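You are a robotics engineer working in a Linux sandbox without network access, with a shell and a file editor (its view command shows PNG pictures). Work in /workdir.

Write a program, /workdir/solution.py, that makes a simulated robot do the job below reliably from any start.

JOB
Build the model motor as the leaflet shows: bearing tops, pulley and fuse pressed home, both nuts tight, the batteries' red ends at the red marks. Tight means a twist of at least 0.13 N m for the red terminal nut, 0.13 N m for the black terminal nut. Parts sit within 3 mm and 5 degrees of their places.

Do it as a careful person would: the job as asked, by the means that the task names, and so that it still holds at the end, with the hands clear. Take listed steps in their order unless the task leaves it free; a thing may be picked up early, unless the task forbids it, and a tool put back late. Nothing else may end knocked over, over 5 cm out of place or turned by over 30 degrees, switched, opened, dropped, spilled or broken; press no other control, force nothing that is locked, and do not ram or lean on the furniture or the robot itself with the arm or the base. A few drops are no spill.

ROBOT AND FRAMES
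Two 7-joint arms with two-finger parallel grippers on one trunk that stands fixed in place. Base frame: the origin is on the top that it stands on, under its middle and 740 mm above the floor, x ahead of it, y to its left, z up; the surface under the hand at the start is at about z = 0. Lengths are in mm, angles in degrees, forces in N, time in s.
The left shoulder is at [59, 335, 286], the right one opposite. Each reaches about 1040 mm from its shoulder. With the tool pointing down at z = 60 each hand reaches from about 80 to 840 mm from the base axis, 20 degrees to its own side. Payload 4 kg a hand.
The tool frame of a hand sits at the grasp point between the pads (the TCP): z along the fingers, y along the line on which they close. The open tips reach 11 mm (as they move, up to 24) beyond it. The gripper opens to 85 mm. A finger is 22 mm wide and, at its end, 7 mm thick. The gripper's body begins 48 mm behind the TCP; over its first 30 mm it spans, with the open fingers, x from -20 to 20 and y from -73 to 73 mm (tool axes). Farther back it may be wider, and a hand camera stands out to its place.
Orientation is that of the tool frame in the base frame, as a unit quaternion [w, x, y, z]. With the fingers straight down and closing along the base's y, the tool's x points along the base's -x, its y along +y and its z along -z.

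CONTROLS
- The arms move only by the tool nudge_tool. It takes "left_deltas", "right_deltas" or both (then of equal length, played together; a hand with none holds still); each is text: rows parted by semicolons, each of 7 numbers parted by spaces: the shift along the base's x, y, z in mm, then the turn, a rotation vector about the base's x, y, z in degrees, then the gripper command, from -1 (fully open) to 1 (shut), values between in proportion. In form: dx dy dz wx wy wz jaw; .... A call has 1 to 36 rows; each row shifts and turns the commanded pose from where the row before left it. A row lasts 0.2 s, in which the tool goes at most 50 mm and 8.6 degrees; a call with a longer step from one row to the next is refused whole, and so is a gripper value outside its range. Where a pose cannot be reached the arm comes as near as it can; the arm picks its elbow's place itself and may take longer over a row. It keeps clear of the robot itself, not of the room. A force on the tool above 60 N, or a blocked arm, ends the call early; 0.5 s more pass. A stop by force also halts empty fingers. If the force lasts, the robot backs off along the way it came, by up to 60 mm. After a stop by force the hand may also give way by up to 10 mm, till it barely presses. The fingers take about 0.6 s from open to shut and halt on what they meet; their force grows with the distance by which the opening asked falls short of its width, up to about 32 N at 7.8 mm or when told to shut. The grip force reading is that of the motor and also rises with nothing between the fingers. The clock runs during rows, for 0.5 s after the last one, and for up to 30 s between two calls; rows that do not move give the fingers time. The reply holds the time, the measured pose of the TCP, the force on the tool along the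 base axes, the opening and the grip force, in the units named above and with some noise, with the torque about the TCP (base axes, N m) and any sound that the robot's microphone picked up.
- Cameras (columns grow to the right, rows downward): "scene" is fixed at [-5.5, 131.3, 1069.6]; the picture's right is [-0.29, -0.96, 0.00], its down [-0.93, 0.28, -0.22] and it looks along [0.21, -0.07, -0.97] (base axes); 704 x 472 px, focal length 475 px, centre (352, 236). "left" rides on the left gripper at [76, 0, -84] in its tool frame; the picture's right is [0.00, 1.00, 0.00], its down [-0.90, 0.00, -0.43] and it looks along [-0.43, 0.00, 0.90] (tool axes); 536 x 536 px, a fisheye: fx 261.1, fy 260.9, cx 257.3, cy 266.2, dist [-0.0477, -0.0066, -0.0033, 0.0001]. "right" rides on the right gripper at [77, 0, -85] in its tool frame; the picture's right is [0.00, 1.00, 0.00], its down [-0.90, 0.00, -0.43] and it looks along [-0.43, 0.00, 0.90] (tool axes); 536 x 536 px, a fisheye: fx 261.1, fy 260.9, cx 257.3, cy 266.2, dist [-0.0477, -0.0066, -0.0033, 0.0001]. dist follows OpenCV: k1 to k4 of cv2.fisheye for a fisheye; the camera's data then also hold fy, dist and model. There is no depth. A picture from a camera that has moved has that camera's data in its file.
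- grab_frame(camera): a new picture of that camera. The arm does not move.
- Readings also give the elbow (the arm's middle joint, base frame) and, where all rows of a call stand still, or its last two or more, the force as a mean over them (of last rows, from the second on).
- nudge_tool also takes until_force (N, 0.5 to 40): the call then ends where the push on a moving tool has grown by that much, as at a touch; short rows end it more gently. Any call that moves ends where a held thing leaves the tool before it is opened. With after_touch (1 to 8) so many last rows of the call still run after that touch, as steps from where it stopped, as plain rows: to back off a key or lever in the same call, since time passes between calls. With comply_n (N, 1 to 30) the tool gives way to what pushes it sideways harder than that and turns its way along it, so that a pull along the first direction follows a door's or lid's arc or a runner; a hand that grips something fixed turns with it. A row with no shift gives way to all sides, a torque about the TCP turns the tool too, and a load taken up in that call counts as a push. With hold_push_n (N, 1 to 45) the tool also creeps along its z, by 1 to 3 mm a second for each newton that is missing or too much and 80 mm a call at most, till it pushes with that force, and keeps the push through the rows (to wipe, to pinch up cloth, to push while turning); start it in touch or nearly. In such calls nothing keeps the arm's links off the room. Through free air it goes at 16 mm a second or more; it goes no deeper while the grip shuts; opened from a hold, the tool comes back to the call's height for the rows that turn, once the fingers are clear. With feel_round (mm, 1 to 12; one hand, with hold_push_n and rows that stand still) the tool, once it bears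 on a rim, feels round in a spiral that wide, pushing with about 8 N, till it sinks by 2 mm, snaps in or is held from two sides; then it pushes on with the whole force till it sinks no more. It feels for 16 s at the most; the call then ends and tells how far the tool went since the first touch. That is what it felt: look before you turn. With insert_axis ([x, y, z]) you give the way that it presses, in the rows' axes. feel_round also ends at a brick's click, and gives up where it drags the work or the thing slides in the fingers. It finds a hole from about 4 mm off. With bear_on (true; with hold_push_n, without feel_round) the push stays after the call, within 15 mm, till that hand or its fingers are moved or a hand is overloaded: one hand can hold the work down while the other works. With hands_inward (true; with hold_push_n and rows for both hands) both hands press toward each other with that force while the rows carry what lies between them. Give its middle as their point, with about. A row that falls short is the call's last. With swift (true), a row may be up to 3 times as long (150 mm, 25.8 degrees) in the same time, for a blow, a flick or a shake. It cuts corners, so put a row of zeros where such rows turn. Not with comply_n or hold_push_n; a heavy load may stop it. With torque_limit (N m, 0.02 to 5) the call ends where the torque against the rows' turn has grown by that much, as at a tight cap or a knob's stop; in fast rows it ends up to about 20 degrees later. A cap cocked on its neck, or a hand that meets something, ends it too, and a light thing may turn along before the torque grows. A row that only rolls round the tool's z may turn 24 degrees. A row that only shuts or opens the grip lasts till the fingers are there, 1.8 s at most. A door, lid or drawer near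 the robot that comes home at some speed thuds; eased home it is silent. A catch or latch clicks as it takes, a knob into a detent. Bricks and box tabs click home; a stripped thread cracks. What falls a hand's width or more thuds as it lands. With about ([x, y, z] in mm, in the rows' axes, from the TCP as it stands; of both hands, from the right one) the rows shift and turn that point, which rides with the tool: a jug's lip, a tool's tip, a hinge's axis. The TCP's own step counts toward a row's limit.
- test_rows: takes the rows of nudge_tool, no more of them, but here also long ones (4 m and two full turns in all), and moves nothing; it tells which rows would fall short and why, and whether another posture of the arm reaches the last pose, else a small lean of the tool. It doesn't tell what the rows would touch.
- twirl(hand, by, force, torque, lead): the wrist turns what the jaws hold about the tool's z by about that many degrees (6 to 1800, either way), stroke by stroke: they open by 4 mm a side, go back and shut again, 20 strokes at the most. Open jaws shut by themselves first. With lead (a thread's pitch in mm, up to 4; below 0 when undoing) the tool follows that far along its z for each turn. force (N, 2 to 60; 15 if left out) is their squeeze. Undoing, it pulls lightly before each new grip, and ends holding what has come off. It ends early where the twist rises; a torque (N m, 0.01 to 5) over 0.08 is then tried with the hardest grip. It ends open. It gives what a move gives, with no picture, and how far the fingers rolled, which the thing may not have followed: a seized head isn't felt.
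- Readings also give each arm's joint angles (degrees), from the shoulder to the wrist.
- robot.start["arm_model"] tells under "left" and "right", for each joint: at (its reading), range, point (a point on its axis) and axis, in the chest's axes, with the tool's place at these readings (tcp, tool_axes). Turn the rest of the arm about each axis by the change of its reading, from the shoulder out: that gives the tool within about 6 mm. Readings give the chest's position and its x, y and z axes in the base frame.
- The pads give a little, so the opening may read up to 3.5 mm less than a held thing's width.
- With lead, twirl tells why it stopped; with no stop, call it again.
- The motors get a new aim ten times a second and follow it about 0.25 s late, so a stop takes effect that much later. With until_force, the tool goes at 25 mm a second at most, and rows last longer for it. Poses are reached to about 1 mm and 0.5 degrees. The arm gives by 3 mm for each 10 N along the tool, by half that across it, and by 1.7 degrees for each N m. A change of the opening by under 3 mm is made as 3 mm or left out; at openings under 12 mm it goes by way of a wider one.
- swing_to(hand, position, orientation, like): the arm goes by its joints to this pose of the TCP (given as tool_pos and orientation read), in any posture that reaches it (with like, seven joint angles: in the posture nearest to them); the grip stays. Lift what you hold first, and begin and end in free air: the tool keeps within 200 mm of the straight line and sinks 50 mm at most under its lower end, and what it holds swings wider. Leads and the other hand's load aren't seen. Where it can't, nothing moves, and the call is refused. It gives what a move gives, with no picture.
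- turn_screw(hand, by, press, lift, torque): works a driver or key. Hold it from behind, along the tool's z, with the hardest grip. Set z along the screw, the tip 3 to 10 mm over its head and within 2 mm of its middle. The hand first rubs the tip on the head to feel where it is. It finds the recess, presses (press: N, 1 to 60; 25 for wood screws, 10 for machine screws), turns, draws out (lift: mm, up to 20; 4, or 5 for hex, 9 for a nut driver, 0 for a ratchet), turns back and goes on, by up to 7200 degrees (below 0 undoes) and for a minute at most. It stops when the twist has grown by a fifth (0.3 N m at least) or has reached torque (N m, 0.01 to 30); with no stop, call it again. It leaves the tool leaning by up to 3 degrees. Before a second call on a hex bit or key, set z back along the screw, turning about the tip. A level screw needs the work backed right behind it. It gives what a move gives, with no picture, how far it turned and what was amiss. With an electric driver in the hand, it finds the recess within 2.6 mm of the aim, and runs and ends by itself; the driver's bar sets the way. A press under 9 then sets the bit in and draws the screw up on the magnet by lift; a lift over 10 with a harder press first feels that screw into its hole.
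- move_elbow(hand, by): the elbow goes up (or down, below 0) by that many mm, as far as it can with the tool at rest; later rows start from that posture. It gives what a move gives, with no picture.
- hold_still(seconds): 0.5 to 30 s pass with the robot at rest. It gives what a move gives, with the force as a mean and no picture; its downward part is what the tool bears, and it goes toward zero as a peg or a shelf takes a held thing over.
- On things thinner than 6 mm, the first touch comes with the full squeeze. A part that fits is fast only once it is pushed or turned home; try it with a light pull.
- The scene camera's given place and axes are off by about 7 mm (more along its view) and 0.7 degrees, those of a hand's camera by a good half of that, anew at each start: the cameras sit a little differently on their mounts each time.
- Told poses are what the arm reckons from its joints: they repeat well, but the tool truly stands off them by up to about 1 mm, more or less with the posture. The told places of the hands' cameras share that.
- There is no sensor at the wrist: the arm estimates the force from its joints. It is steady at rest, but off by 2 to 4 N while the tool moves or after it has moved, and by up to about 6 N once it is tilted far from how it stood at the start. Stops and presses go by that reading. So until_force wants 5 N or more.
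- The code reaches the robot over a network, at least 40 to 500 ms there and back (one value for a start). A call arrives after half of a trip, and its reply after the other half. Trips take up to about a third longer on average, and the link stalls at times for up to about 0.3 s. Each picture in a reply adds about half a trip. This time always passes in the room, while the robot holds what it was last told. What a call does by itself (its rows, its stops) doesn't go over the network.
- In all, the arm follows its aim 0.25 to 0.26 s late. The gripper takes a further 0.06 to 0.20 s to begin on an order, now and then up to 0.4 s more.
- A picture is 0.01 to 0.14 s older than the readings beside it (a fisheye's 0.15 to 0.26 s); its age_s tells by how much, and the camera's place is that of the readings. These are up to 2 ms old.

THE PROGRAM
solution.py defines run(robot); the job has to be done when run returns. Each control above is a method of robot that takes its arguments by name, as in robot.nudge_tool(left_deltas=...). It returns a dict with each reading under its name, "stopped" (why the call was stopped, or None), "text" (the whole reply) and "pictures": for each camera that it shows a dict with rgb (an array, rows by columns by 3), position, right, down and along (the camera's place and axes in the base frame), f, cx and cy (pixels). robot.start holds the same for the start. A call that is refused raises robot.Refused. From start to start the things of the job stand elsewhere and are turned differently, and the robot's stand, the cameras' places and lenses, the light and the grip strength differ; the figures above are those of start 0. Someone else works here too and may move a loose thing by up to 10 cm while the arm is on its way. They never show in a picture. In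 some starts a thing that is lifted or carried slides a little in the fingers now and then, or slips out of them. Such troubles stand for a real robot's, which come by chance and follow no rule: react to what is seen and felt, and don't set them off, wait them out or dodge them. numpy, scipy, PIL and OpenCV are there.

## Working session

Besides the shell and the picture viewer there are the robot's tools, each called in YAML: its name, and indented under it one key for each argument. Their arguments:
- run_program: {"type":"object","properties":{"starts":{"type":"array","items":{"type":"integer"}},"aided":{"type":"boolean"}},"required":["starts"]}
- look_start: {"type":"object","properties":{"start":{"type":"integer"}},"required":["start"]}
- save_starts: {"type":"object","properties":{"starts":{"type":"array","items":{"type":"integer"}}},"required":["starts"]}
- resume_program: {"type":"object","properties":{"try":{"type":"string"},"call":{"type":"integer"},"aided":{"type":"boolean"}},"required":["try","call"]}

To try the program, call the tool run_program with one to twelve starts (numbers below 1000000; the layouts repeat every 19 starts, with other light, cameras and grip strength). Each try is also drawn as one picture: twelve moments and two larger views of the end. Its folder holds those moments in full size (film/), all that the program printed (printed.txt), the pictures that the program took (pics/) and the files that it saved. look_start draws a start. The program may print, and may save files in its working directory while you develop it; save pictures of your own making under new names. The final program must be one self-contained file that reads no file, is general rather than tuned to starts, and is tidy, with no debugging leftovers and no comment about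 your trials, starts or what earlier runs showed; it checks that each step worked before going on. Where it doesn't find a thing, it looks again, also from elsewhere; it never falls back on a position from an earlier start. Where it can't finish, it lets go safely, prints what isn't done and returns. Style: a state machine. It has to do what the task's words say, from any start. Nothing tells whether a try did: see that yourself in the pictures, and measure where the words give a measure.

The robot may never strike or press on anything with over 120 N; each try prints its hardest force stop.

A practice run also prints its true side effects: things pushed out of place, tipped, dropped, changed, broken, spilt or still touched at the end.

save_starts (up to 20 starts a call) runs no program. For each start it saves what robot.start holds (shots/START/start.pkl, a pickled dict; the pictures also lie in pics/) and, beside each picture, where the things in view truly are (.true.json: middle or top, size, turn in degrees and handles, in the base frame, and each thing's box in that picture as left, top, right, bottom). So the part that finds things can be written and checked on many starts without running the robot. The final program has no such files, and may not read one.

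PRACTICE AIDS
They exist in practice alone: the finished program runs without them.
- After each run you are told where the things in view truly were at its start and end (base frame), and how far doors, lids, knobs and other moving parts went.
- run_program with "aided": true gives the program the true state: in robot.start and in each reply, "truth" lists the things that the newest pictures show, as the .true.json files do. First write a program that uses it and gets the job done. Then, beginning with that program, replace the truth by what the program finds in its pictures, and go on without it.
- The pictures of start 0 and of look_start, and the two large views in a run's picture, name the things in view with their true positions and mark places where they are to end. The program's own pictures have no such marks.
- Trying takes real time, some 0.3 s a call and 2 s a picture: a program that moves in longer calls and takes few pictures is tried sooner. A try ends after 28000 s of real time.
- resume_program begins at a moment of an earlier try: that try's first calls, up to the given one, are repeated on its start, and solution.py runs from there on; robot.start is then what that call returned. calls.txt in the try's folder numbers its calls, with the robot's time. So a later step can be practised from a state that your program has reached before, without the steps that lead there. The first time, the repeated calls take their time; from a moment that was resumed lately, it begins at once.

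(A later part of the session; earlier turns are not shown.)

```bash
LOOKING = [downward(yaw, lean) for yaw in range(0, 360, 30) for lean in (0, 12, 30)]
ALL_ROUND = [downward(yaw, lean) @ turn(EX, roll) for yaw in range(0, 360, 30)
             for lean, roll in ((0, 0), (12, 0), (35, 0), (10, 25), (10, -25))]


def around(point, reach, cell=3):
    return Grid(np.asarray(point) - reach, np.asarray(point) + reach, cell)


def level(frame):
    return pose((*frame[:2, 3], 0), turn(EZ, heading(frame[:3, 0])))


class Bench:
    """The base with what is built on it, the loose parts, and the other things in the way."""

    def __init__(self, room):
        self.room = room
        self.base, self.loose, self.built = None, [], {}
        self.views, self.decoys = [], []
        self.ground = Grid((-30, -1000), (640, 760), 3)
        self.rough = np.ones(self.ground.size, bool)
        self.fixtures = NOTHING

    def placed(self, step):
        return Part(step.kind, self.base.frame @ self.built[step.name])

    def goal(self, step):
        """The frame that a step's part is to have, given how the part that takes it stands."""
        seat = step.seat
        if step.host in self.built:
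            change = self.built[step.host] @ inverse(STEP[step.host].seat)
            seat = pose((*apply(change, seat[:3, 3])[:2], seat[2, 3]), level(change)[:3, :3] @ seat[:3, :3])
        return self.base.frame @ seat

    def way(self, step):
        return self.base.frame[:3, :3] @ step.way

    def things(self, but=None):
        return ([thing for thing in (self.base, *self.loose) if thing is not None and thing is not but]
                + [self.placed(step) for step in STEPS if step.name in self.built and step is not but])

    def blockers(self, but=None):
        return [thing.blocker for thing in self.things(but)]

    def missing(self):
        wanted = [step.kind for step in STEPS if step.name not in self.built]
        for part in self.loose:
            if part.kind in wanted:
                wanted.remove(part.kind)
        return wanted

    def obstacles(self, point, reach, but=None):
        """Points on all solid things that a hand working at a point could meet."""
        points = np.vstack([self.fixtures] + [thing.cloud for thing in self.things(but)])
        distances = np.linalg.norm(points - point, axis=1)
        points = points[(distances < reach) & (points[:, 2] > 0.2 * distances - 10)]
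        points = points[np.argsort(-points[:, 2])]
        return points[np.unique(np.round(points / 2).astype(int) @ (1 << 24, 1 << 12, 1), return_index=True)[1]]

    def clutter(self, view, point):
        """Points on the rims, nests and cloths that a view shows round a point."""
        points = around(point, 60, 1.5).points(CLUTTER_HEIGHT - 4).reshape(-1, 3)
        points = points[sample(view.roughness, view.project(points)) > 0.06]
        points = points[view.sees(points, [(t.kind.shape, t.frame, 2.5) for t in self.things()])]
        return np.vstack([points * (1, 1, 0) + EZ * z for z in (CLUTTER_HEIGHT - 5, CLUTTER_HEIGHT)])

    def on_table(self, point):
        return self.room.leeway(point) > 0 and np.hypot(*(self.room.fixed[:, :2] - point[:2]).T).min() > 35

    def on_base(self, point):
        return (np.abs(apply(inverse(self.base.frame), point))[:2] < BASE.shape.high[:2]).all()

    # Looking

    def look_at(self, point, distance, arms=None, rotations=LOOKING, unlike=(), others=None):
        """Take a picture of a point with an empty hand, if possible from another side than the
        given views and not from behind the others; None if no hand can."""
        point = np.asarray(point, float)
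        obstacles = self.obstacles(point, 400)
        options = []
        for arm in (arm for arm in arms or self.room.arms if not len(arm.load)):
            for cost, tool, joints in self.room.viewpoints(arm, point, distance, rotations):
                camera = tool @ arm.mount
                turned = min((gap(camera, v.camera)[1] for v in unlike), default=0)
                aside = min((slope(unit(camera[:3, 3] - point), unit(v.eye - point)) for v in unlike), default=0)
                cost += self.room.is_parked(arm) - min(turned, 70) / 15 - min(aside, 25) / 7
                cost += 5 * any(shape.hides(*(apply(inverse(frame), p) for p in (camera[:3, 3], [point])), 3)[0]
                                for shape, frame, _ in others or ())
                options.append((cost, arm, tool, joints))
        options.sort(key=lambda option: option[0])
        clear = (o for o in options if hand_clearance(o[2], FULL_OPENING, obstacles) > 15)
        for _, arm, tool, joints in itertools.islice(clear, 5):
            with suppress(Refusal):
                self.room.rise(arm)
                arm.open_to(FULL_OPENING)
                self.room.travel(arm, tool, joints)
                return arm.look()
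        return None

    def look_twice(self, point, distance=170, arms=None, others=None):
        """Pictures of a point from two sides."""
        views = []
        for _ in range(2):
            views += filter(None, [self.look_at(point, distance, arms, unlike=views, others=others)])
        if not views:
            raise Trouble("no camera can be brought there")
        return views

    def sweep(self, places, distance=260):
        """Add pictures of those of the places that are on the table to the views."""
        for x, y in places:
            if self.room.sides[0] + 110 < y < self.room.sides[1] - 110:
                self.views = self.views[-27:] + list(filter(None, [self.look_at((x, y, 0), distance)]))

    # The base

    def find_base(self, views):
        """Search the views, one at a time, for the base; tells whether it was found."""
        grid, found = Grid((60, -600), (540, 600), 8), []
        for place in itertools.islice(filter(self.on_table, spots(BASE, views, grid, TABLE)), 3):
            for view in best_views(views, place, 80, 2):
                found += [locate_base(view, frame) for frame in guesses(BASE, [view], place, TABLE)]
        trace('find_base', [(round(f.support, 2), np.round(f.frame[:3, 3])) for f in found])
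        best = max(found, key=lambda f: f.support, default=None)
        if best is None or best.support < 0.35:
            return False
        self.base = Part(BASE, level(best.frame))
        return True

    def track_base(self, views, others=()):
        """Refit the base in new views; tells whether it still stands about where it did."""
        others = [*others, *self.blockers(self.base)]
        for doubt in (2.5, 8):
            found = fit(BASE.shape, self.base.frame, views, (doubt, doubt, 1, 0.3, 0.3, doubt),
                        reaches(views, self.base.middle, doubt), others, level(self.base.frame))
            trace('base', round(found.support, 2), np.round(found.frame[:3, 3] - self.base.frame[:3, 3], 2), round(found.frame[2, 3], 1))
            if found.support > 0.5:
                self.base.frame = found.frame
                return True
        return False

    def regain_base(self):
        """Find the base again after it has been moved."""
        views = self.look_twice(self.base.middle, 260)
        if not (self.find_base(views) and self.track_base(self.look_twice(self.base.middle, 200))):
            raise Trouble("the base is not to be seen")

    def calibrate(self, arm):
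        """Learn how an arm's camera sits by looking at the base from several sides."""
        views = []
        for _ in range(9):
            view = self.look_at(apply(self.base.frame, EZ * PLATE), 185, [arm], ALL_ROUND, views)
            if view is not None and locate_base(view, self.base.frame).support < 0.4:
                before = self.base.frame
                if self.find_base([view]) and gap(before, self.base.frame)[0] > 8:
                    views, self.views = [view], []
            elif view is not None:
                views.append(view)
            frame = calibrate(arm.lens, views, self.base.frame) if len(views) >= 5 else None
            if frame is not None:
                self.base.frame, arm.calibrated = frame, True
                self.views += views
                return
        raise Trouble(f"the {arm.name} camera could not be calibrated on the base")

    # The loose parts

    def search(self, views, grid, on_base):
        """The missing parts that the views show on the table, or else on the base's plate."""
        known = self.things() + self.decoys
        found = search(self.missing(), views, grid, known, self.on_table)
        if on_base and not found:
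            found = search(self.missing(), views, grid, known[1:], self.on_base, PLATE + 2)
        return found

    def seek(self, on_base=False):
        """Search the views for the parts that are still missing."""
        while self.missing() and self.views:
            found = self.search(self.views, self.ground, on_base)
            self.loose += found
            if not found:
                break

    def examine(self, part):
        """Look closely at a doubtful part from two sides, and keep what is found there."""
        self.loose.remove(part)
        views = self.look_twice(part.middle)
        for thing in self.search(views, around(part.middle, 130), self.on_base(part.middle)):
            if np.linalg.norm(thing.middle - part.middle) < 25 and thing.score > 0.5:
                thing.score = max(thing.score, SURE)
            if thing.score >= SURE:
                self.loose.append(thing)
        if not any(thing.overlaps(part) for thing in self.loose):
            self.decoys.append(part)

    def map_ground(self):
        """Note where the table is not known to be bare, and the stands that the armature lies on."""
        rough, weights = self.ground.mosaic(self.views, 3, lambda v: np.float32(v.roughness > 0.035))
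        table = self.ground.mosaic(self.views, 0, lambda v: v.likeness("table"))[0]
        self.rough = (rough > 0.25) | (weights < 0.02) | (table < 0.4)
        for part in self.loose:
            if part.kind is ARMATURE and ARMATURE.foot(part.frame) > 7:
                self.fixtures = apply(pose(part.frame[:3, 3], level(part.frame)[:3, :3]), STANDS.cloud)

    def free_spots(self, part, count=3):
        """Places on bare ground, well apart, where a part may be set down; the handiest first."""
        taken = self.rough.copy()
        for points in [self.fixtures] + [thing.cloud for thing in self.things(part)]:
            taken[self.ground.cells(points)] = True
        room = cv2.distanceTransform(np.uint8(~taken), cv2.DIST_L2, 5) * self.ground.cell - part.kind.shape.radius
        points = self.ground.points(TABLE)
        merit = np.where(room > 8, np.minimum(room, 45) - np.hypot(points[..., 0] - 300, 0.4 * points[..., 1]) / 6, -np.inf)
        found = []
        while len(found) < count and np.isfinite(merit.max()):
            found.append(points.reshape(-1, 3)[merit.argmax()])
            merit[np.linalg.norm(points - found[-1], axis=2) < 130] = -np.inf
        return found

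    # The built parts

    def check(self, step, views, last_seen, finished):
        """Measure a part that should be in its seat; tells whether it is.

        A part that is not yet finished may stand short of its seat. One that is found askew
        becomes a loose part again."""
        kind, way, others = step.kind, self.way(step), self.blockers(step)
        goal = self.goal(step)
        last_seen, slack = kind.nearest(last_seen, goal), 0.0 if finished else 6.0
        marks = corners(kind.shape.low, kind.shape.high)

        def error(frame):
            misses = apply(kind.nearest(frame, goal), marks) - apply(goal, marks)
            return np.linalg.norm(misses + way * np.clip(-misses.mean(0) @ way, 0, slack), axis=1).max()
        fits = [fit(kind.shape, start, views, spread, (5, 3, 2, 1.5), others, basis=self.base.frame[:3, :3])
                for start, spread in ((goal, (0.6, 0.6, 0.15, 0.3, 0.3, 1)), (last_seen, (2, 2, 2, 2, 2, 3)),
                                      (shifted(goal, -4 * way), (2, 2, 2, 2, 2, 3)))]
        best = max(fits, key=lambda f: f.support * (1.15 if f is fits[0] else 1))
        trace('check', step.name, [(round(f.support, 2), round(error(f.frame), 1)) for f in fits], np.round(apply(inverse(self.base.frame), kind.nearest(best.frame, goal)[:3, 3]) - step.seat[:3, 3], 1))
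        if best.support > 0.35 and error(best.frame) < SEATED:
            self.built[step.name] = inverse(self.base.frame) @ kind.nearest(best.frame, goal)
            return True
        self.built.pop(step.name, None)
        if best.support > 0.45:
            self.loose.append(Part(kind, best.frame, SURE))
        return False
E
cat > src/k_job.py <<'E'


# ---------------------------------------------------------------------------
# The job: a state machine whose states are methods that return the next state
# ---------------------------------------------------------------------------

SURVEYS = [
    [(340, 130), (130, 150), (320, 360), (340, -130), (130, -150), (320, -360), (330, -590), (150, -530)],
    [(430, 270), (230, 260), (160, 480), (400, 0), (430, -270), (220, -270), (230, -470), (430, -500)],
    [(520, 350), (330, 520), (60, 200), (150, 0), (60, -200), (520, -350), (250, -740), (500, -680)],
]
ATTEMPTS = 10


class Job:
    def __init__(self, robot):
        self.sounds = []
        self.arms = [Arm(robot, name, self.sounds) for name in ("left", "right")]
        self.room = Room(self.arms)
        self.bench = Bench(self.room)
        self.fast, self.failures, self.hints = set(), Counter(), []
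        self.step = self.part = self.plan = self.stage = self.held = None
        self.sights, self.regrasps, self.last_seen = [], Counter(), None

    def run(self, state):
        while state is not None:
            trace('state', self, state)
            try:
                state = state()
            except Trouble as trouble:
                name = self.step.name if self.step else "looking"
                print(f"{name}: {trouble}")
                trace('TROUBLE', trouble)
                self.failures[name] += 1
                state = self.recover if self.failures[name] < ATTEMPTS else self.finish

    def is_done(self, step):
        return step.name in self.bench.built and (step.finish is None or step.name in self.fast)

    # Finding the kit

    def survey(self):
        """Map the table, find the base, and calibrate both hand cameras on it."""
        bench = self.bench
        bench.views = []
        for places in SURVEYS:
            bench.sweep(places)
            self.room.measure(bench.views)
            if bench.find_base(bench.views):
                break
        else:
            raise Trouble("the base is not to be seen")
        for arm in sorted(self.arms, key=self.room.is_parked):
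            bench.calibrate(arm)
        bench.sweep([p for p in SURVEYS[0] if all(np.hypot(*(v.eye[:2] - p)) > 110 for v in bench.views)])
        self.room.measure(bench.views)
        bench.seek()
        bench.map_ground()
        return self.take_stock

    def take_stock(self):
        """Make sure of every loose part, looking near the hints and then all over for missing ones."""
        bench = self.bench
        places = [hint[:2] + by for hint in self.hints for by in ((0, 0), (-50, 50), (40, -60))]
        places += [place for survey in SURVEYS[1:] + SURVEYS[:1] for place in survey]
        bench.decoys = [decoy for decoy in bench.decoys if decoy.misses > 1]
        for _ in range(50):
            trace('stock', [(p.kind.name, round(p.score, 2), np.round(p.middle)) for p in bench.loose if p.score < SURE], [k.name for k in bench.missing()])
            doubtful = [part for part in bench.loose if part.score < SURE]
            if doubtful:
                bench.examine(doubtful[0])
            elif bench.missing() and places:
                bench.sweep(places[:3], 220)
                places = places[3:]
            else:
                break
            bench.seek(on_base=self.step is not None)
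        self.hints, bench.views = [], []
        return self.choose

    # Taking a part

    def choose(self):
        """Take the next step of the leaflet, and the loose part that suits it best."""
        if "pop" in self.sounds:
            self.fast -= {step.name for step in STEPS if step.finish != "tighten"}
        self.sounds.clear()
        self.step = next((step for step in STEPS if not self.is_done(step)), None)
        if self.step is None:
            return self.inspect
        if self.step.name in self.bench.built:
            return getattr(self, self.step.finish)
        parts = [part for part in self.bench.loose if part.kind is self.step.kind]
        if not parts:
            self.failures[self.step.name] += 2
            raise Trouble("the part has not been found")
        seat = seat_station(self.bench, self.step)
        plans = [(plan_carry(part.kind, pick_station(self.bench, part), seat, self.arms), part) for part in parts]
        self.plan, self.part = min(plans, key=lambda p: (p[0].cost if p[0] else 99) + 3 * p[1].misses
                                   - 200 * self.bench.on_base(p[1].middle))
        return self.sight

    def sight(self):
        """Look at the part from straight above, if possible with the hand that is to take it."""
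        bench, part, plan, view = self.bench, self.part, self.plan, None
        if plan is not None:
            yaw = heading((plan.pick.frame @ plan.grasp)[:3, 1]) - 90
            rotations = [downward(yaw + a, lean) for a in (0, 30, -30) for lean in (12, 0)]
            view = bench.look_at(part.middle, 165, [plan.arm], rotations)
        self.sights = bench.look_twice(part.middle) if view is None else [view]
        self.refind()
        return self.prepare

    def refind(self):
        bench, part = self.bench, self.part
        floor, others = PLATE + 2 if bench.on_base(part.middle) else FLOOR, bench.blockers(part)
        found = identify(part.kind, self.sights, part.middle, floor, others, part.frame)
        trace('refind', found and (round(found.score, 2), np.round(found.middle, 1), np.round(gap(part.kind.nearest(found.frame, part.frame), part.frame), 1), round(part.kind.foot(found.frame), 1)))
        if found is None or found.score < 0.4:
            bench.loose.remove(part)
            self.hints = [part.middle]
            raise Trouble("the part is not where it was")
        part.frame = part.kind.nearest(steady(part.kind, self.sights, found.frame, others), part.frame)
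        trace('part', part)

    def prepare(self):
        """Plan the carry: straight to the seat, or first to a spot where the part can be taken better."""
        bench, part, step = self.bench, self.part, self.step
        source = pick_station(bench, part, bench.clutter(self.sights[0], part.middle))
        seat = seat_station(bench, step)
        self.plan, self.stage = plan_carry(part.kind, source, seat, self.arms), None
        cost = self.plan.cost - 1.5 * self.regrasps[step.name] if self.plan else np.inf
        trace('direct', cost)
        if cost > 3.2:
            self.stage = plan_stage(bench, part, source, seat, cost)
        if self.stage is not None:
            self.plan = plan_carry(part.kind, source, self.stage, self.arms)
        if self.plan is None:
            raise Trouble("there is no way to take the part")
        trace('plan', self.plan.arm.name, round(self.plan.cost, 2), round(self.plan.width, 1), round(self.plan.pick.opening), [round(slope(-(s.frame @ self.plan.grasp)[:3, 2])) for s in (self.plan.pick, self.plan.place)], np.round(self.plan.grasp[:3, 3], 1), self.stage and 'STAGE')
        return self.approach

    def approach(self):
        """Hover over the part and measure it from there; plan again if it lies otherwise."""
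        part, plan, arm = self.part, self.plan, self.plan.arm
        self.room.rise(arm)
        arm.open_to(FULL_OPENING if plan.pick.opening > 60 else 60)
        self.room.travel(arm, backed(plan.pick.frame @ plan.grasp, HOVER), plan.pick.joints)
        self.sights.append(arm.look())
        self.refind()
        distance, angle = gap(part.kind.nearest(part.frame, plan.pick.frame), plan.pick.frame)
        return self.prepare if (distance > 3.5 or angle > 8) and len(self.sights) < 4 else self.pick

    def pick(self):
        """Lower the fingers round the part and close them on it."""
        part, plan, arm = self.part, self.plan, self.plan.arm
        frame = part.kind.nearest(part.frame, plan.pick.frame)
        tool = frame @ plan.grasp
        arm.open_to(plan.pick.opening)
        arm.slide(backed(tool, 30))
        if arm.probe(tool, 3.0):
            trace('touched', np.round(apply(inverse(tool), arm.tool[:3, 3]), 1), overlap(arm.tool, plan.width, part.cloud))
            if overlap(arm.tool, plan.width, part.cloud) < 3.2:
                part.bumps = np.vstack([part.bumps, apply(arm.tool, finger_ends(plan.pick.opening))])
                arm.slide(backed(arm.tool, HOVER), 8)
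                raise Trouble("a finger met something on its way down")
            arm.nudge([np.r_[1.1 * EZ, 0, 0, 0]])
        arm.open_to(0)
        trace('closed', arm.width, plan.width, np.round(apply(inverse(tool), arm.tool[:3, 3]), 1))
        if not plan.width - 4 < arm.width < plan.width + 2:
            self.miss()
        self.held = inverse(arm.tool) @ frame
        self.held[1, 3] = inverse(plan.grasp)[1, 3]
        self.bench.loose.remove(part)
        self.hints = [part.middle]
        arm.load = apply(self.held, corners(part.kind.shape.low, part.kind.shape.high))
        trace('inhand', self)
        arm.slide(shifted(arm.tool, 25 * EZ), 6)
        return self.carry if self.stage is None else self.set_down

    def miss(self):
        """Let go after a grasp that failed; what is missed twice with empty fingers is no part."""
        part, arm = self.part, self.plan.arm
        part.misses += 1 if arm.width < 3 else 0.1
        arm.open_to(self.plan.pick.opening)
        arm.slide(backed(arm.tool, HOVER), 8)
        if part.misses >= 2:
            self.bench.loose.remove(part)
            self.bench.decoys.append(part)
        raise Trouble("the fingers did not close on the part")

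    # Carrying it

    def holds(self):
        return self.held is not None and self.plan.arm.width > 2.5

    def check_hold(self, view):
        """The part's pose in the hand as a view shows it."""
        arm, kind = self.plan.arm, self.part.kind
        self.hints = [self.hints[0], (self.hints[0] + arm.tool[:3, 3]) / 2, arm.tool[:3, 3]]
        if not self.holds():
            raise Trouble("the part has slipped out of the fingers")
        found = fit(kind.shape, arm.tool @ self.held, [view], (1.5, 0.3, 0.1, 0.3, 0.3, 0.3), (6, 4, 2.5, 1.5),
                    basis=arm.tool[:3, :3])
        held = inverse(arm.tool) @ found.frame
        trace('hold', round(found.support, 2), np.round(apply(held, kind.shape.middle) - apply(self.held, kind.shape.middle), 2), np.round(rotvec(held[:3, :3] @ self.held[:3, :3].T), 1))
        trace('inhand', self)
        return held if found.support > 0.5 else self.held

    def observe(self):
        """From one picture of both the held part and the base: the tool's pose at the seat,
        or None if the base has been moved."""
        bench, arm, step = self.bench, self.plan.arm, self.step
        view = arm.look()
        held = self.check_hold(view)
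        if not bench.track_base([view], [(step.kind.shape, arm.tool @ held, 1.0)]):
            return None
        goal = bench.goal(step)
        if step.kind.round_axis is not None:
            goal = step.kind.spun(goal, (arm.tool @ held)[:3, 1])
        return goal @ inverse(held)

    def stand_at(self, station):
        """Where the hand, holding the part as it does, best stands at a station; None if nowhere."""
        arm, grasp = self.plan.arm, inverse(self.held)
        bearing = Bearing(grasp[:3, :3], self.plan.width, grasp[None, :3, 3], np.zeros(1))
        found = station.stands(bearing, [arm], np.inf).get(arm)
        return found and found[1][0]

    def carry(self):
        """Take the part over its seat and line it up."""
        arm, step, plan = self.plan.arm, self.step, self.plan
        hover = shifted(plan.place.frame @ plan.grasp, -self.bench.way(step) * (step.depth + 7))
        self.room.travel(arm, self.room.raised(arm, hover), plan.place.joints)
        seated = self.observe()
        if seated is None:
            self.bench.regain_base()
            raise Trouble("the base has been moved")
        arm.slide(shifted(seated, -self.bench.way(step) * (step.depth + 7)), 12)
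        return self.insert

    def set_down(self):
        """Stand the held part on a free spot, to take it again from there."""
        bench, part, arm = self.bench, self.part, self.plan.arm
        stations = (table_station(bench, part, lying(part.kind, rest, spot))
                    for rest in [part.frame[:3, :3]] + part.kind.stands for spot in bench.free_spots(part, 6))
        stand = self.plan.place if self.stage else next(filter(None, map(self.stand_at, stations)), None)
        if stand is None:
            raise Trouble("there is no free spot to set the part down")
        self.stage = None
        self.regrasps[self.step.name] += 1
        tool = stand.frame @ inverse(self.held)
        self.room.travel(arm, self.room.raised(arm, tool), stand.joints)
        self.check_hold(arm.look())
        arm.slide(shifted(tool, 22 * EZ))
        arm.probe(shifted(tool, -4 * EZ))
        part.frame = arm.tool @ self.held
        trace('set', part.kind.foot(part.frame))
        if part.kind.foot(part.frame) > TRAY + 4:
            bench.fixtures = np.vstack([bench.fixtures, part.cloud - EZ * np.ptp(part.cloud[:, 2])])
            raise Trouble("the spot is not free")
        bench.loose.append(Part(part.kind, part.frame))
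        self.let_go(stand.opening)
        return self.choose

    def let_go(self, opening):
        arm = self.plan.arm
        arm.open_to(opening)
        arm.load, self.held, self.hints = NOTHING, None, []
        arm.slide(backed(arm.tool, 30), 6)

    # Putting it in place

    def insert(self):
        """Slide the part in, feeling for the opening if it lands on the rim."""
        arm, step, way = self.plan.arm, self.step, self.bench.way(self.step)
        seated = self.observe()
        if seated is None:
            raise Trouble("the base is not to be seen")
        arm.slide(shifted(seated, -way * (step.depth + 3)), 2)
        trace('lined', np.round(arm.tool[:3, 3] - seated[:3, 3] + way * (step.depth + 3), 2))
        trace('aim', self, seated)
        self.sounds.clear()
        method = {"pinch": self.thread_on, "tighten": self.start_nut}.get(step.finish, self.lower_in)
        if not method(arm, seated, way):
            arm.slide(shifted(seated, -way * (step.depth + 10)), 3)
            raise Trouble("the part would not go in")
        if "snap" in self.sounds:
            self.fast.add(step.name)
        self.last_seen = arm.tool @ self.held
        self.bench.built[step.name] = step.seat
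        self.let_go(max(self.plan.place.opening, arm.width))
        return self.verify

    def lower_in(self, arm, seated, way):
        step = self.step
        arm.probe(shifted(seated, way * (2 - 2 * step.drop)), 1.5)
        for attempt, spiral in enumerate((2.5, 4, 5.5, None)):
            short = (seated[:3, 3] - arm.tool[:3, 3]) @ way
            trace('short', round(short, 1), 'of', step.depth, np.round(arm.tool[:3, 3] - seated[:3, 3] + way * short, 2))
            if "snap" in self.sounds or short < 2.6 + step.drop and (attempt or step.finish is None):
                return short > -4
            if spiral is not None and self.holds():
                arm.nudge([np.zeros(6)] * 3, hold_push_n=PRESS if step.finish else 8, feel_round=spiral,
                          insert_axis=way.tolist())
        return False

    def thread_on(self, arm, seated, way):
        """Slide the pulley over the shaft's end with a push too light to move the base."""
        step, aim = self.step, seated
        across = np.array([np.cross(way, EZ), EZ])
        for offset in ((0, 0), (0, 0), (0, 1), (0, -1), (1, 0), (-1, 0), (0, 2), (0, -2), (1.5, 1.5), (-1.5, 1.5),
                       (1.5, -1.5), (-1.5, -1.5)):
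            line = shifted(aim, offset @ across)
            arm.slide(shifted(line, -way * (step.depth + 3)), 2)
            arm.probe(shifted(line, -way * step.drop))
            miss = arm.tool[:3, 3] - line[:3, 3]
            trace('short', round(-miss @ way, 1), 'of', step.depth, offset, np.round(across @ miss, 2))
            if -miss @ way < 5.5:
                return True
            if -miss @ way < step.depth - 2.5:
                aim = shifted(line, miss - way * (miss @ way))
        return False

    def start_nut(self, arm, seated, way):
        """Stand the nut on its stud and give it its first turn."""
        arm.probe(seated)
        short = (seated[:3, 3] - arm.tool[:3, 3]) @ way
        trace('short', round(short, 1), 'of', self.step.depth, np.round(arm.tool[:3, 3] - seated[:3, 3] + way * short, 2))
        if abs(short - self.step.depth) > 3.5:
            return False
        arm.twirl(360)
        return True

    def verify(self):
        """Look at the step's part from two sides to see that it is in its seat."""
        bench, step = self.bench, self.step
        part = bench.placed(step)
        top = np.array([*part.middle[:2], part.cloud[:, 2].max()])
        views = bench.look_twice(top, 160, others=bench.blockers(step)[1:] if top[2] < 50 else None)
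        if not bench.track_base(views):
            bench.regain_base()
            raise Trouble("the base has been moved")
        if not bench.check(step, views, self.last_seen, self.is_done(step)):
            self.fast.discard(step.name)
            self.hints = [part.middle]
            raise Trouble("the part is not in its seat")
        return self.choose

    # Making it fast

    def bring_hand(self, stances, width):
        """Bring the handiest hand over the best of some tool poses, given in the base's frame."""
        bench, options = self.bench, []
        tools = [bench.base.frame @ stance for stance in stances]
        obstacles = bench.obstacles(tools[0][:3, 3], 230, self.step)
        clear = [min(hand_clearance(shifted(tool, z * EZ), width, obstacles) for z in (0, 15)) for tool in tools]
        for arm in self.arms:
            options += [(cost + self.room.is_parked(arm) / 2 - min(room, 6) / 3, arm, stance, joints)
                        for stance, room, joints, cost in zip(stances, clear, *self.room.postures(arm, tools))
                        if room > 0.5 and np.isfinite(cost)]
        if not options:
            raise Trouble("no hand can get at the part")
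        _, arm, stance, joints = min(options, key=lambda option: option[0])
        self.room.rise(arm)
        arm.open_to(max(width, 60))
        self.room.travel(arm, self.room.raised(arm, bench.base.frame @ stance), joints)
        if not bench.track_base([arm.look()]):
            bench.regain_base()
            raise Trouble("the base has been moved")
        arm.open_to(width)
        self.last_seen = bench.goal(self.step)
        return arm, bench.base.frame @ stance

    def press(self):
        """Press the part home with the tips of the shut fingers."""
        step = self.step
        place = [*self.bench.built[step.name][:2, 3], step.seat[2, 3] + step.kind.shape.high[2] + fingertip(0)]
        arm, tool = self.bring_hand([pose(place, downward(yaw)) for yaw in range(0, 360, 30)], 0)
        arm.slide(shifted(tool, 10 * EZ), 12)
        pressed = arm.probe(shifted(tool, -14 * EZ), force=PRESS)
        trace('pressed', pressed, arm.tool[2, 3] - tool[2, 3])
        arm.slide(shifted(tool, 25 * EZ), 8)
        if not pressed:
            raise Trouble("the fingertips met nothing")
        self.fast.add(step.name)
        return self.verify

    def pinch(self):
        """Squeeze the pulley home against the end of the commutator, so that the posts bear no load."""
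        x, y, _ = apply(self.bench.built["armature"], (46.2 + HUB_SPAN / 2, 0, 0))
        stances = [pose((x, y + side * (PAD_HALF_WIDTH + 5.3), AXIS_Z - 7 + fingertip(HUB_SPAN)), downward(yaw))
                   for side in BOTH for yaw in (90, 270)]
        arm, tool = self.bring_hand(stances, HUB_SPAN + 14)
        outward = unit(np.cross(self.bench.way(self.step), EZ))
        outward *= np.sign(outward @ (tool[:3, 3] - self.last_seen[:3, 3]))
        for aside in (0, 0.8, 1.6):
            arm.slide(shifted(tool, 28 * EZ + aside * outward), 12)
            arm.probe(shifted(tool, aside * outward), 2.0)
            trace('pinch', aside, arm.tool[2, 3] - tool[2, 3], (arm.tool[:3, 3] - tool[:3, 3]) @ outward)
            if arm.tool[2, 3] < tool[2, 3] + 3:
                arm.open_to(HUB_SPAN - 9)
                break
        span = arm.width
        trace('span', span)
        arm.open_to(HUB_SPAN + 14)
        arm.slide(shifted(arm.tool, 35 * EZ), 8)
        if "snap" not in self.sounds and abs(span - HUB_SPAN) > 0.8:
            self.failures[self.step.name] += 1
        else:
            self.fast.add(self.step.name)
        if self.failures[self.step.name] >= ATTEMPTS:
            raise Trouble("the pulley would not go home")
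        return self.verify

    def tighten(self):
        """Run the nut down till it resists, and again to prove that it turns no further."""
        step = self.step
        place = [*step.seat[:2, 3], step.seat[2, 3] + 4.5 + fingertip(18)]
        arm, tool = self.bring_hand([pose(place, downward(yaw)) for yaw in range(0, 360, 30)], 28)
        arm.slide(shifted(tool, 22 * EZ), 12)
        arm.probe(tool, 2.0)
        for _ in range(6 if arm.tool[2, 3] < tool[2, 3] + 4 else 0):
            rolled, resisted = arm.twirl(1800)
            if resisted and rolled < 20:
                self.fast.add(step.name)
                break
        arm.slide(shifted(arm.tool, 30 * EZ), 8)
        if step.name not in self.fast:
            self.failures[step.name] += 2
        if self.failures[step.name] >= ATTEMPTS:
            raise Trouble("the nut would not come tight")
        return self.verify

    # Troubles and the end

    def recover(self):
        """Lift the hands clear; go on with a part that is still held, else take stock again."""
        if self.held is not None and not self.holds():
            self.plan.arm.load, self.held = NOTHING, None
        for arm in self.arms:
            self.room.rise(arm)
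        if not all(arm.calibrated for arm in self.arms):
            return self.survey
        if self.held is None:
            return self.take_stock
        self.stage = None
        return self.set_down

    def inspect(self):
        """Look the whole motor over; any step that is found amiss is taken up again."""
        bench, views = self.bench, []
        for _ in range(4):
            views += filter(None, [bench.look_at(bench.base.middle, 200, rotations=ALL_ROUND, unlike=views)])
        if not views or not bench.track_base(views):
            bench.regain_base()
            raise Trouble("the base has been moved")
        amiss = [step for step in STEPS if not bench.check(step, views, bench.placed(step).frame, True)]
        if amiss:
            self.fast -= {step.name for step in amiss}
            self.hints = [bench.base.middle]
            raise Trouble("not in their seats: " + ", ".join(step.name for step in amiss))
        return self.finish

    def finish(self):
        """Let go of anything still held, take the hands away, and say what is not done."""
        with suppress(Trouble):
            if self.holds():
                self.stage = None
                self.set_down()
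        for arm in self.arms:
            with suppress(Trouble):
                if len(arm.load):
                    arm.probe(shifted(arm.tool, -EZ * (arm.lowest(arm.tool) + 3)), 8)
                    self.let_go(min(self.plan.width + 10, FULL_OPENING))
            with suppress(Trouble):
                self.room.park(arm)
        undone = [step.name for step in STEPS if not self.is_done(step)]
        print("Not done: " + ", ".join(undone) if undone else "The motor is built.")


def run(robot):
    job = Job(robot)
    job.run(job.survey)
E
python - <<'E'
import sys; sys.path.insert(0,'/workdir')
from sub import sub
sub('g_arm','''def tool_pose(''','''def finger_ends(width):
    """Points on the ends of both fingers."""
    return np.array([(x, s * (width / 2 + y), fingertip(width)) for x in (-9, 0, 9) for y in (1, 6) for s in BOTH])


def overlap(tool, width, points):
    """How far the pads reach over the faces of a part of that width, given by points on it."""
    x, y, z = apply(inverse(tool), points).T
    return fingertip(width) - z[(np.abs(x) < PAD_HALF_WIDTH) & (np.abs(y) > width / 2 - 1.5)].min(initial=np.inf)


def tool_pose(''')
sub('e_kit','''# The two stands''','''# From the commutator's rear end to the outer face of a pulley that is home.
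HUB_SPAN = 63.9

# The two stands''')
sub('/workdir/dev.py','''        else: r.log(*a)
''','''        elif a[0]=='read':
            if a[1].get('heard'): r.log('HEARD',a[1]['heard'])
        elif a[0]=='part':
            t=nearest(r,a[1].kind,a[1].middle)
            if t: r.log('  T part err',np.round(a[1].middle-t['centre'],1),'tilt',t['tilt'],round(core.slope(a[1].frame[:3,2])))
        elif a[0]=='inhand':
            job=a[1]; arm=job.plan.arm; k=job.part.kind; m=core.apply(job.held,k.shape.middle); t=nearest(r,k,core.apply(arm.tool,m))
            if t: r.log('  T inhand',np.round(core.apply(core.inverse(arm.tool),t['centre'])-m,1),'tilt',t['tilt'],round(core.slope((arm.tool@job.held)[:3,2])))
        elif a[0]=='aim': pass
        else: r.log(*a)
''','''def main(''','''def nearest(r,kind,point):
    from truth import KEY
    name={'bearing post':'post','brush holder':'holder','bearing top':'top'}.get(kind.name,kind.name)
    ts=[t for t in r.last.get('truth',[]) if KEY.get(t['name'])==name]
    return min(ts,key=lambda t:np.linalg.norm(point-t['centre']),default=None)
def main(''',
"v=look(arm); v.width","v=look(arm); v.width")
E
cat > tmp/fb.py <<'E'
from off import *
import dev,json,time
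core.trace=print
for run in ['011_start21','011_start20','011_start32']:
    job,_=dev.load(run,0); R=recs(run); V=[]
    for r in R:
        if r[0]=='grab_frame' and len(V)<7:
            f=f'/workdir/runs/{run}/v/{r[3]:04d}.png'; arm=[x for x in job.arms if x.name==r[1]['camera']][0]; p=json.load(open(f.replace('.png','.json')))
            V.append(dev.view_from(f,arm.lens,camera_pose(p)@inverse(arm.mount),85))
    job.room.measure(V); t=time.time(); print(run,job.bench.find_base(V),time.time()-t,heading(job.bench.base.frame[:3,0]),[(t['centre'],t['yaw']) for t in things(int(run[9:])) if t['name']=='motor base'])
E
./py tmp/fb.py
```

```text
find_base [(0.76, array([209.,  67.,  -8.])), (0.78, array([215.,  62., -11.]))]
011_start21 True 1.0368578433990479 -13.156046976661974 [([209.0, 58.0, 34.0], -13.0)]
find_base [(0.8, array([269.,  44.,  -6.])), (0.78, array([268.,  40.,  -1.]))]
011_start20 True 0.5433864593505859 167.406739371088 [([270.0, 41.0, 34.0], 167.0)]
find_base [(0.78, array([279., -84.,  -9.])), (0.8, array([278., -85.,  -9.]))]
011_start32 True 0.5989170074462891 -87.6908077971244 [([283.0, -87.0, 34.0], -88.0)]
```

```bash
cd /workdir && ls && wc -l src/*.py dev.py build.py && cat build.py && cat dev.py
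```

```text
__pycache__
build.py
core.py
dev.py
dimfit.py
exp.py
geo.py
lib0.py
lib1.py
mot.py
off.py
pics
py
runs
shots
solution.py
src
start0
sub.py
tmp
truth.py
two
   100 src/a_geom.py
    97 src/b_kin.py
   225 src/c_shape.py
   264 src/d_view.py
   200 src/e_kit.py
   236 src/f_search.py
   180 src/g_arm.py
   180 src/h_room.py
   253 src/i_bench.py
   188 src/j_grasp.py
   484 src/k_job.py
    89 dev.py
     7 build.py
  2503 total
import glob,re,sys
def text(): return ''.join(open(f).read() for f in sorted(glob.glob('/workdir/src/*.py')))
def final(): return re.sub(r'(?m)^ *trace\(.*\n','',text())
if __name__=='__main__':
    t=text()+'\n\ndef trace(*a): pass\n'
    if t!=open('/workdir/core.py').read(): open('/workdir/core.py','w').write(t)
    print(len(t.splitlines()),'lines')
import sys,pickle,time,json,os,glob,traceback,io,zlib
import numpy as np
class Rec:
    """robot wrapper that records every call"""
    def __init__(s,robot,n=0):
        s._r=robot; s.start=robot.start; s.Refused=robot.Refused; s.n=n; s.f=open('log.txt','w'); s.rec=open('rec.pkl','wb'); s.t0=time.time(); s.last=robot.start
        pickle.dump(('start',{},robot.start),s.rec)
    def log(s,*a):
        with np.printoptions(suppress=True,precision=2,legacy='1.25'): print(f'[{s.n} {time.time()-s.t0:.0f}s]',*a,file=s.f,flush=True)
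    def __getattr__(s,name):
        if name.startswith('_'): raise AttributeError(name)
        def f(**k):
            try: r=getattr(s._r,name)(**k)
            except s.Refused as e:
                s.log('REFUSED',name,e); pickle.dump((name,k,('refused',str(e))),s.rec); raise
            s.n+=1
            q=r
            if r.get('pictures'): q=dict(r,pictures={c:dict(p,rgb=None) for c,p in r['pictures'].items()})
            pickle.dump((name,k,q,s.n),s.rec); s.rec.flush(); s.last=r
            return r
        return f
def kinds():
    import core
    return {k.name:k for k in vars(core).values() if isinstance(k,core.Kind)}
class Pk(pickle.Pickler):
    def persistent_id(s,o):
        import core
        if isinstance(o,Rec): return ('robot',)
        if isinstance(o,core.Kind): return ('kind',o.name)
        if isinstance(o,core.Step): return ('step',o.name)
        if isinstance(o,core.View): return ('view',o.file,o.lens,o.blockers[0][1],o.width)
def view_from(file,lens,tool,width):
    import core,cv2
    p=json.load(open(file.replace('.png','.json'))); p['rgb']=cv2.imread(file)[:,:,::-1]
    v=core.View(p,lens,[(core.hand_shape(width),tool,1.0)]); v.file=file; v.width=width; return v
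class Un(pickle.Unpickler):
    def persistent_load(s,p):
        import core
        if p[0]=='robot': return s.robot
        if p[0]=='kind': return kinds()[p[1]]
        if p[0]=='step': return core.STEP[p[1]]
        if p[1] not in s.cache: s.cache[p[1]]=view_from(*p[1:])
        return s.cache[p[1]]
def load(run,call,robot=None):
    u=Un(open(sorted(glob.glob(f'/workdir/runs/{run}/ck/{call:04d}_*.pkl'))[0],'rb')); u.robot=robot; u.cache={}; return u.load()
def nearest(r,kind,point):
    from truth import KEY
    name={'bearing post':'post','brush holder':'holder','bearing top':'top'}.get(kind.name,kind.name)
    ts=[t for t in r.last.get('truth',[]) if KEY.get(t['name'])==name]
    return min(ts,key=lambda t:np.linalg.norm(point-t['centre']),default=None)
def main(robot,resume=None,state=None,hook=None):
    import core
    r=Rec(robot,resume[1] if resume else 0); os.makedirs('ck',exist_ok=True); os.makedirs('v',exist_ok=True); count=[0]
    look=core.Arm.look
    def look2(arm):
        import cv2
        v=look(arm); v.width=round(arm.width); v.file=os.path.abspath(f'v/{r.n:04d}.png'); p=r.last['pictures'][arm.name]
        cv2.imwrite(v.file,np.ascontiguousarray(p['rgb'][:,:,::-1])); json.dump({k:np.asarray(x).tolist() for k,x in p.items() if k!='rgb'},open(v.file.replace('.png','.json'),'w')); return v
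    core.Arm.look=look2
    def trace(*a):
        if a[0]=='state':
            job,st=a[1:]; count[0]+=1
            Pk(open(f'ck/{r.n:04d}_{count[0]:03d}.pkl','wb')).dump((job,st.__name__)); r.log('==',st.__name__,job.step and job.step.name)
            if hook: hook(job,st,r)
        elif a[0]=='read':
            if a[1].get('heard'): r.log('HEARD',a[1]['heard'])
        elif a[0]=='part':
            t=nearest(r,a[1].kind,a[1].middle)
            if t: r.log('  T part err',np.round(a[1].middle-t['centre'],1),'tilt',t['tilt'],round(core.slope(a[1].frame[:3,2])))
        elif a[0]=='inhand':
            job=a[1]; arm=job.plan.arm; k=job.part.kind; m=core.apply(job.held,k.shape.middle); t=nearest(r,k,core.apply(arm.tool,m))
            if t: r.log('  T inhand',np.round(core.apply(core.inverse(arm.tool),t['centre'])-m,1),'tilt',t['tilt'],round(core.slope((arm.tool@job.held)[:3,2])))
        elif a[0]=='aim': pass
        else: r.log(*a)
    core.trace=trace
    try:
        if resume:
            job,name=load(*resume,r)
            for arm in job.arms: arm.read(robot.start) if arm.name+'_tool_pos' in robot.start else None
            st=state(job,r) if state else getattr(job,name)
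        else: job=core.Job(r); st=job.survey
        job.run(st)
    except StopIteration: r.log('stopped by hook')
    except Exception: r.log(traceback.format_exc()); print('EXCEPTION')
def records(run):
    f=open(glob.glob(f'/workdir/runs/{run}*/rec.pkl')[0],'rb'); out=[]
    while True:
        try: out.append(pickle.load(f))
        except (EOFError,pickle.UnpicklingError): return out
```

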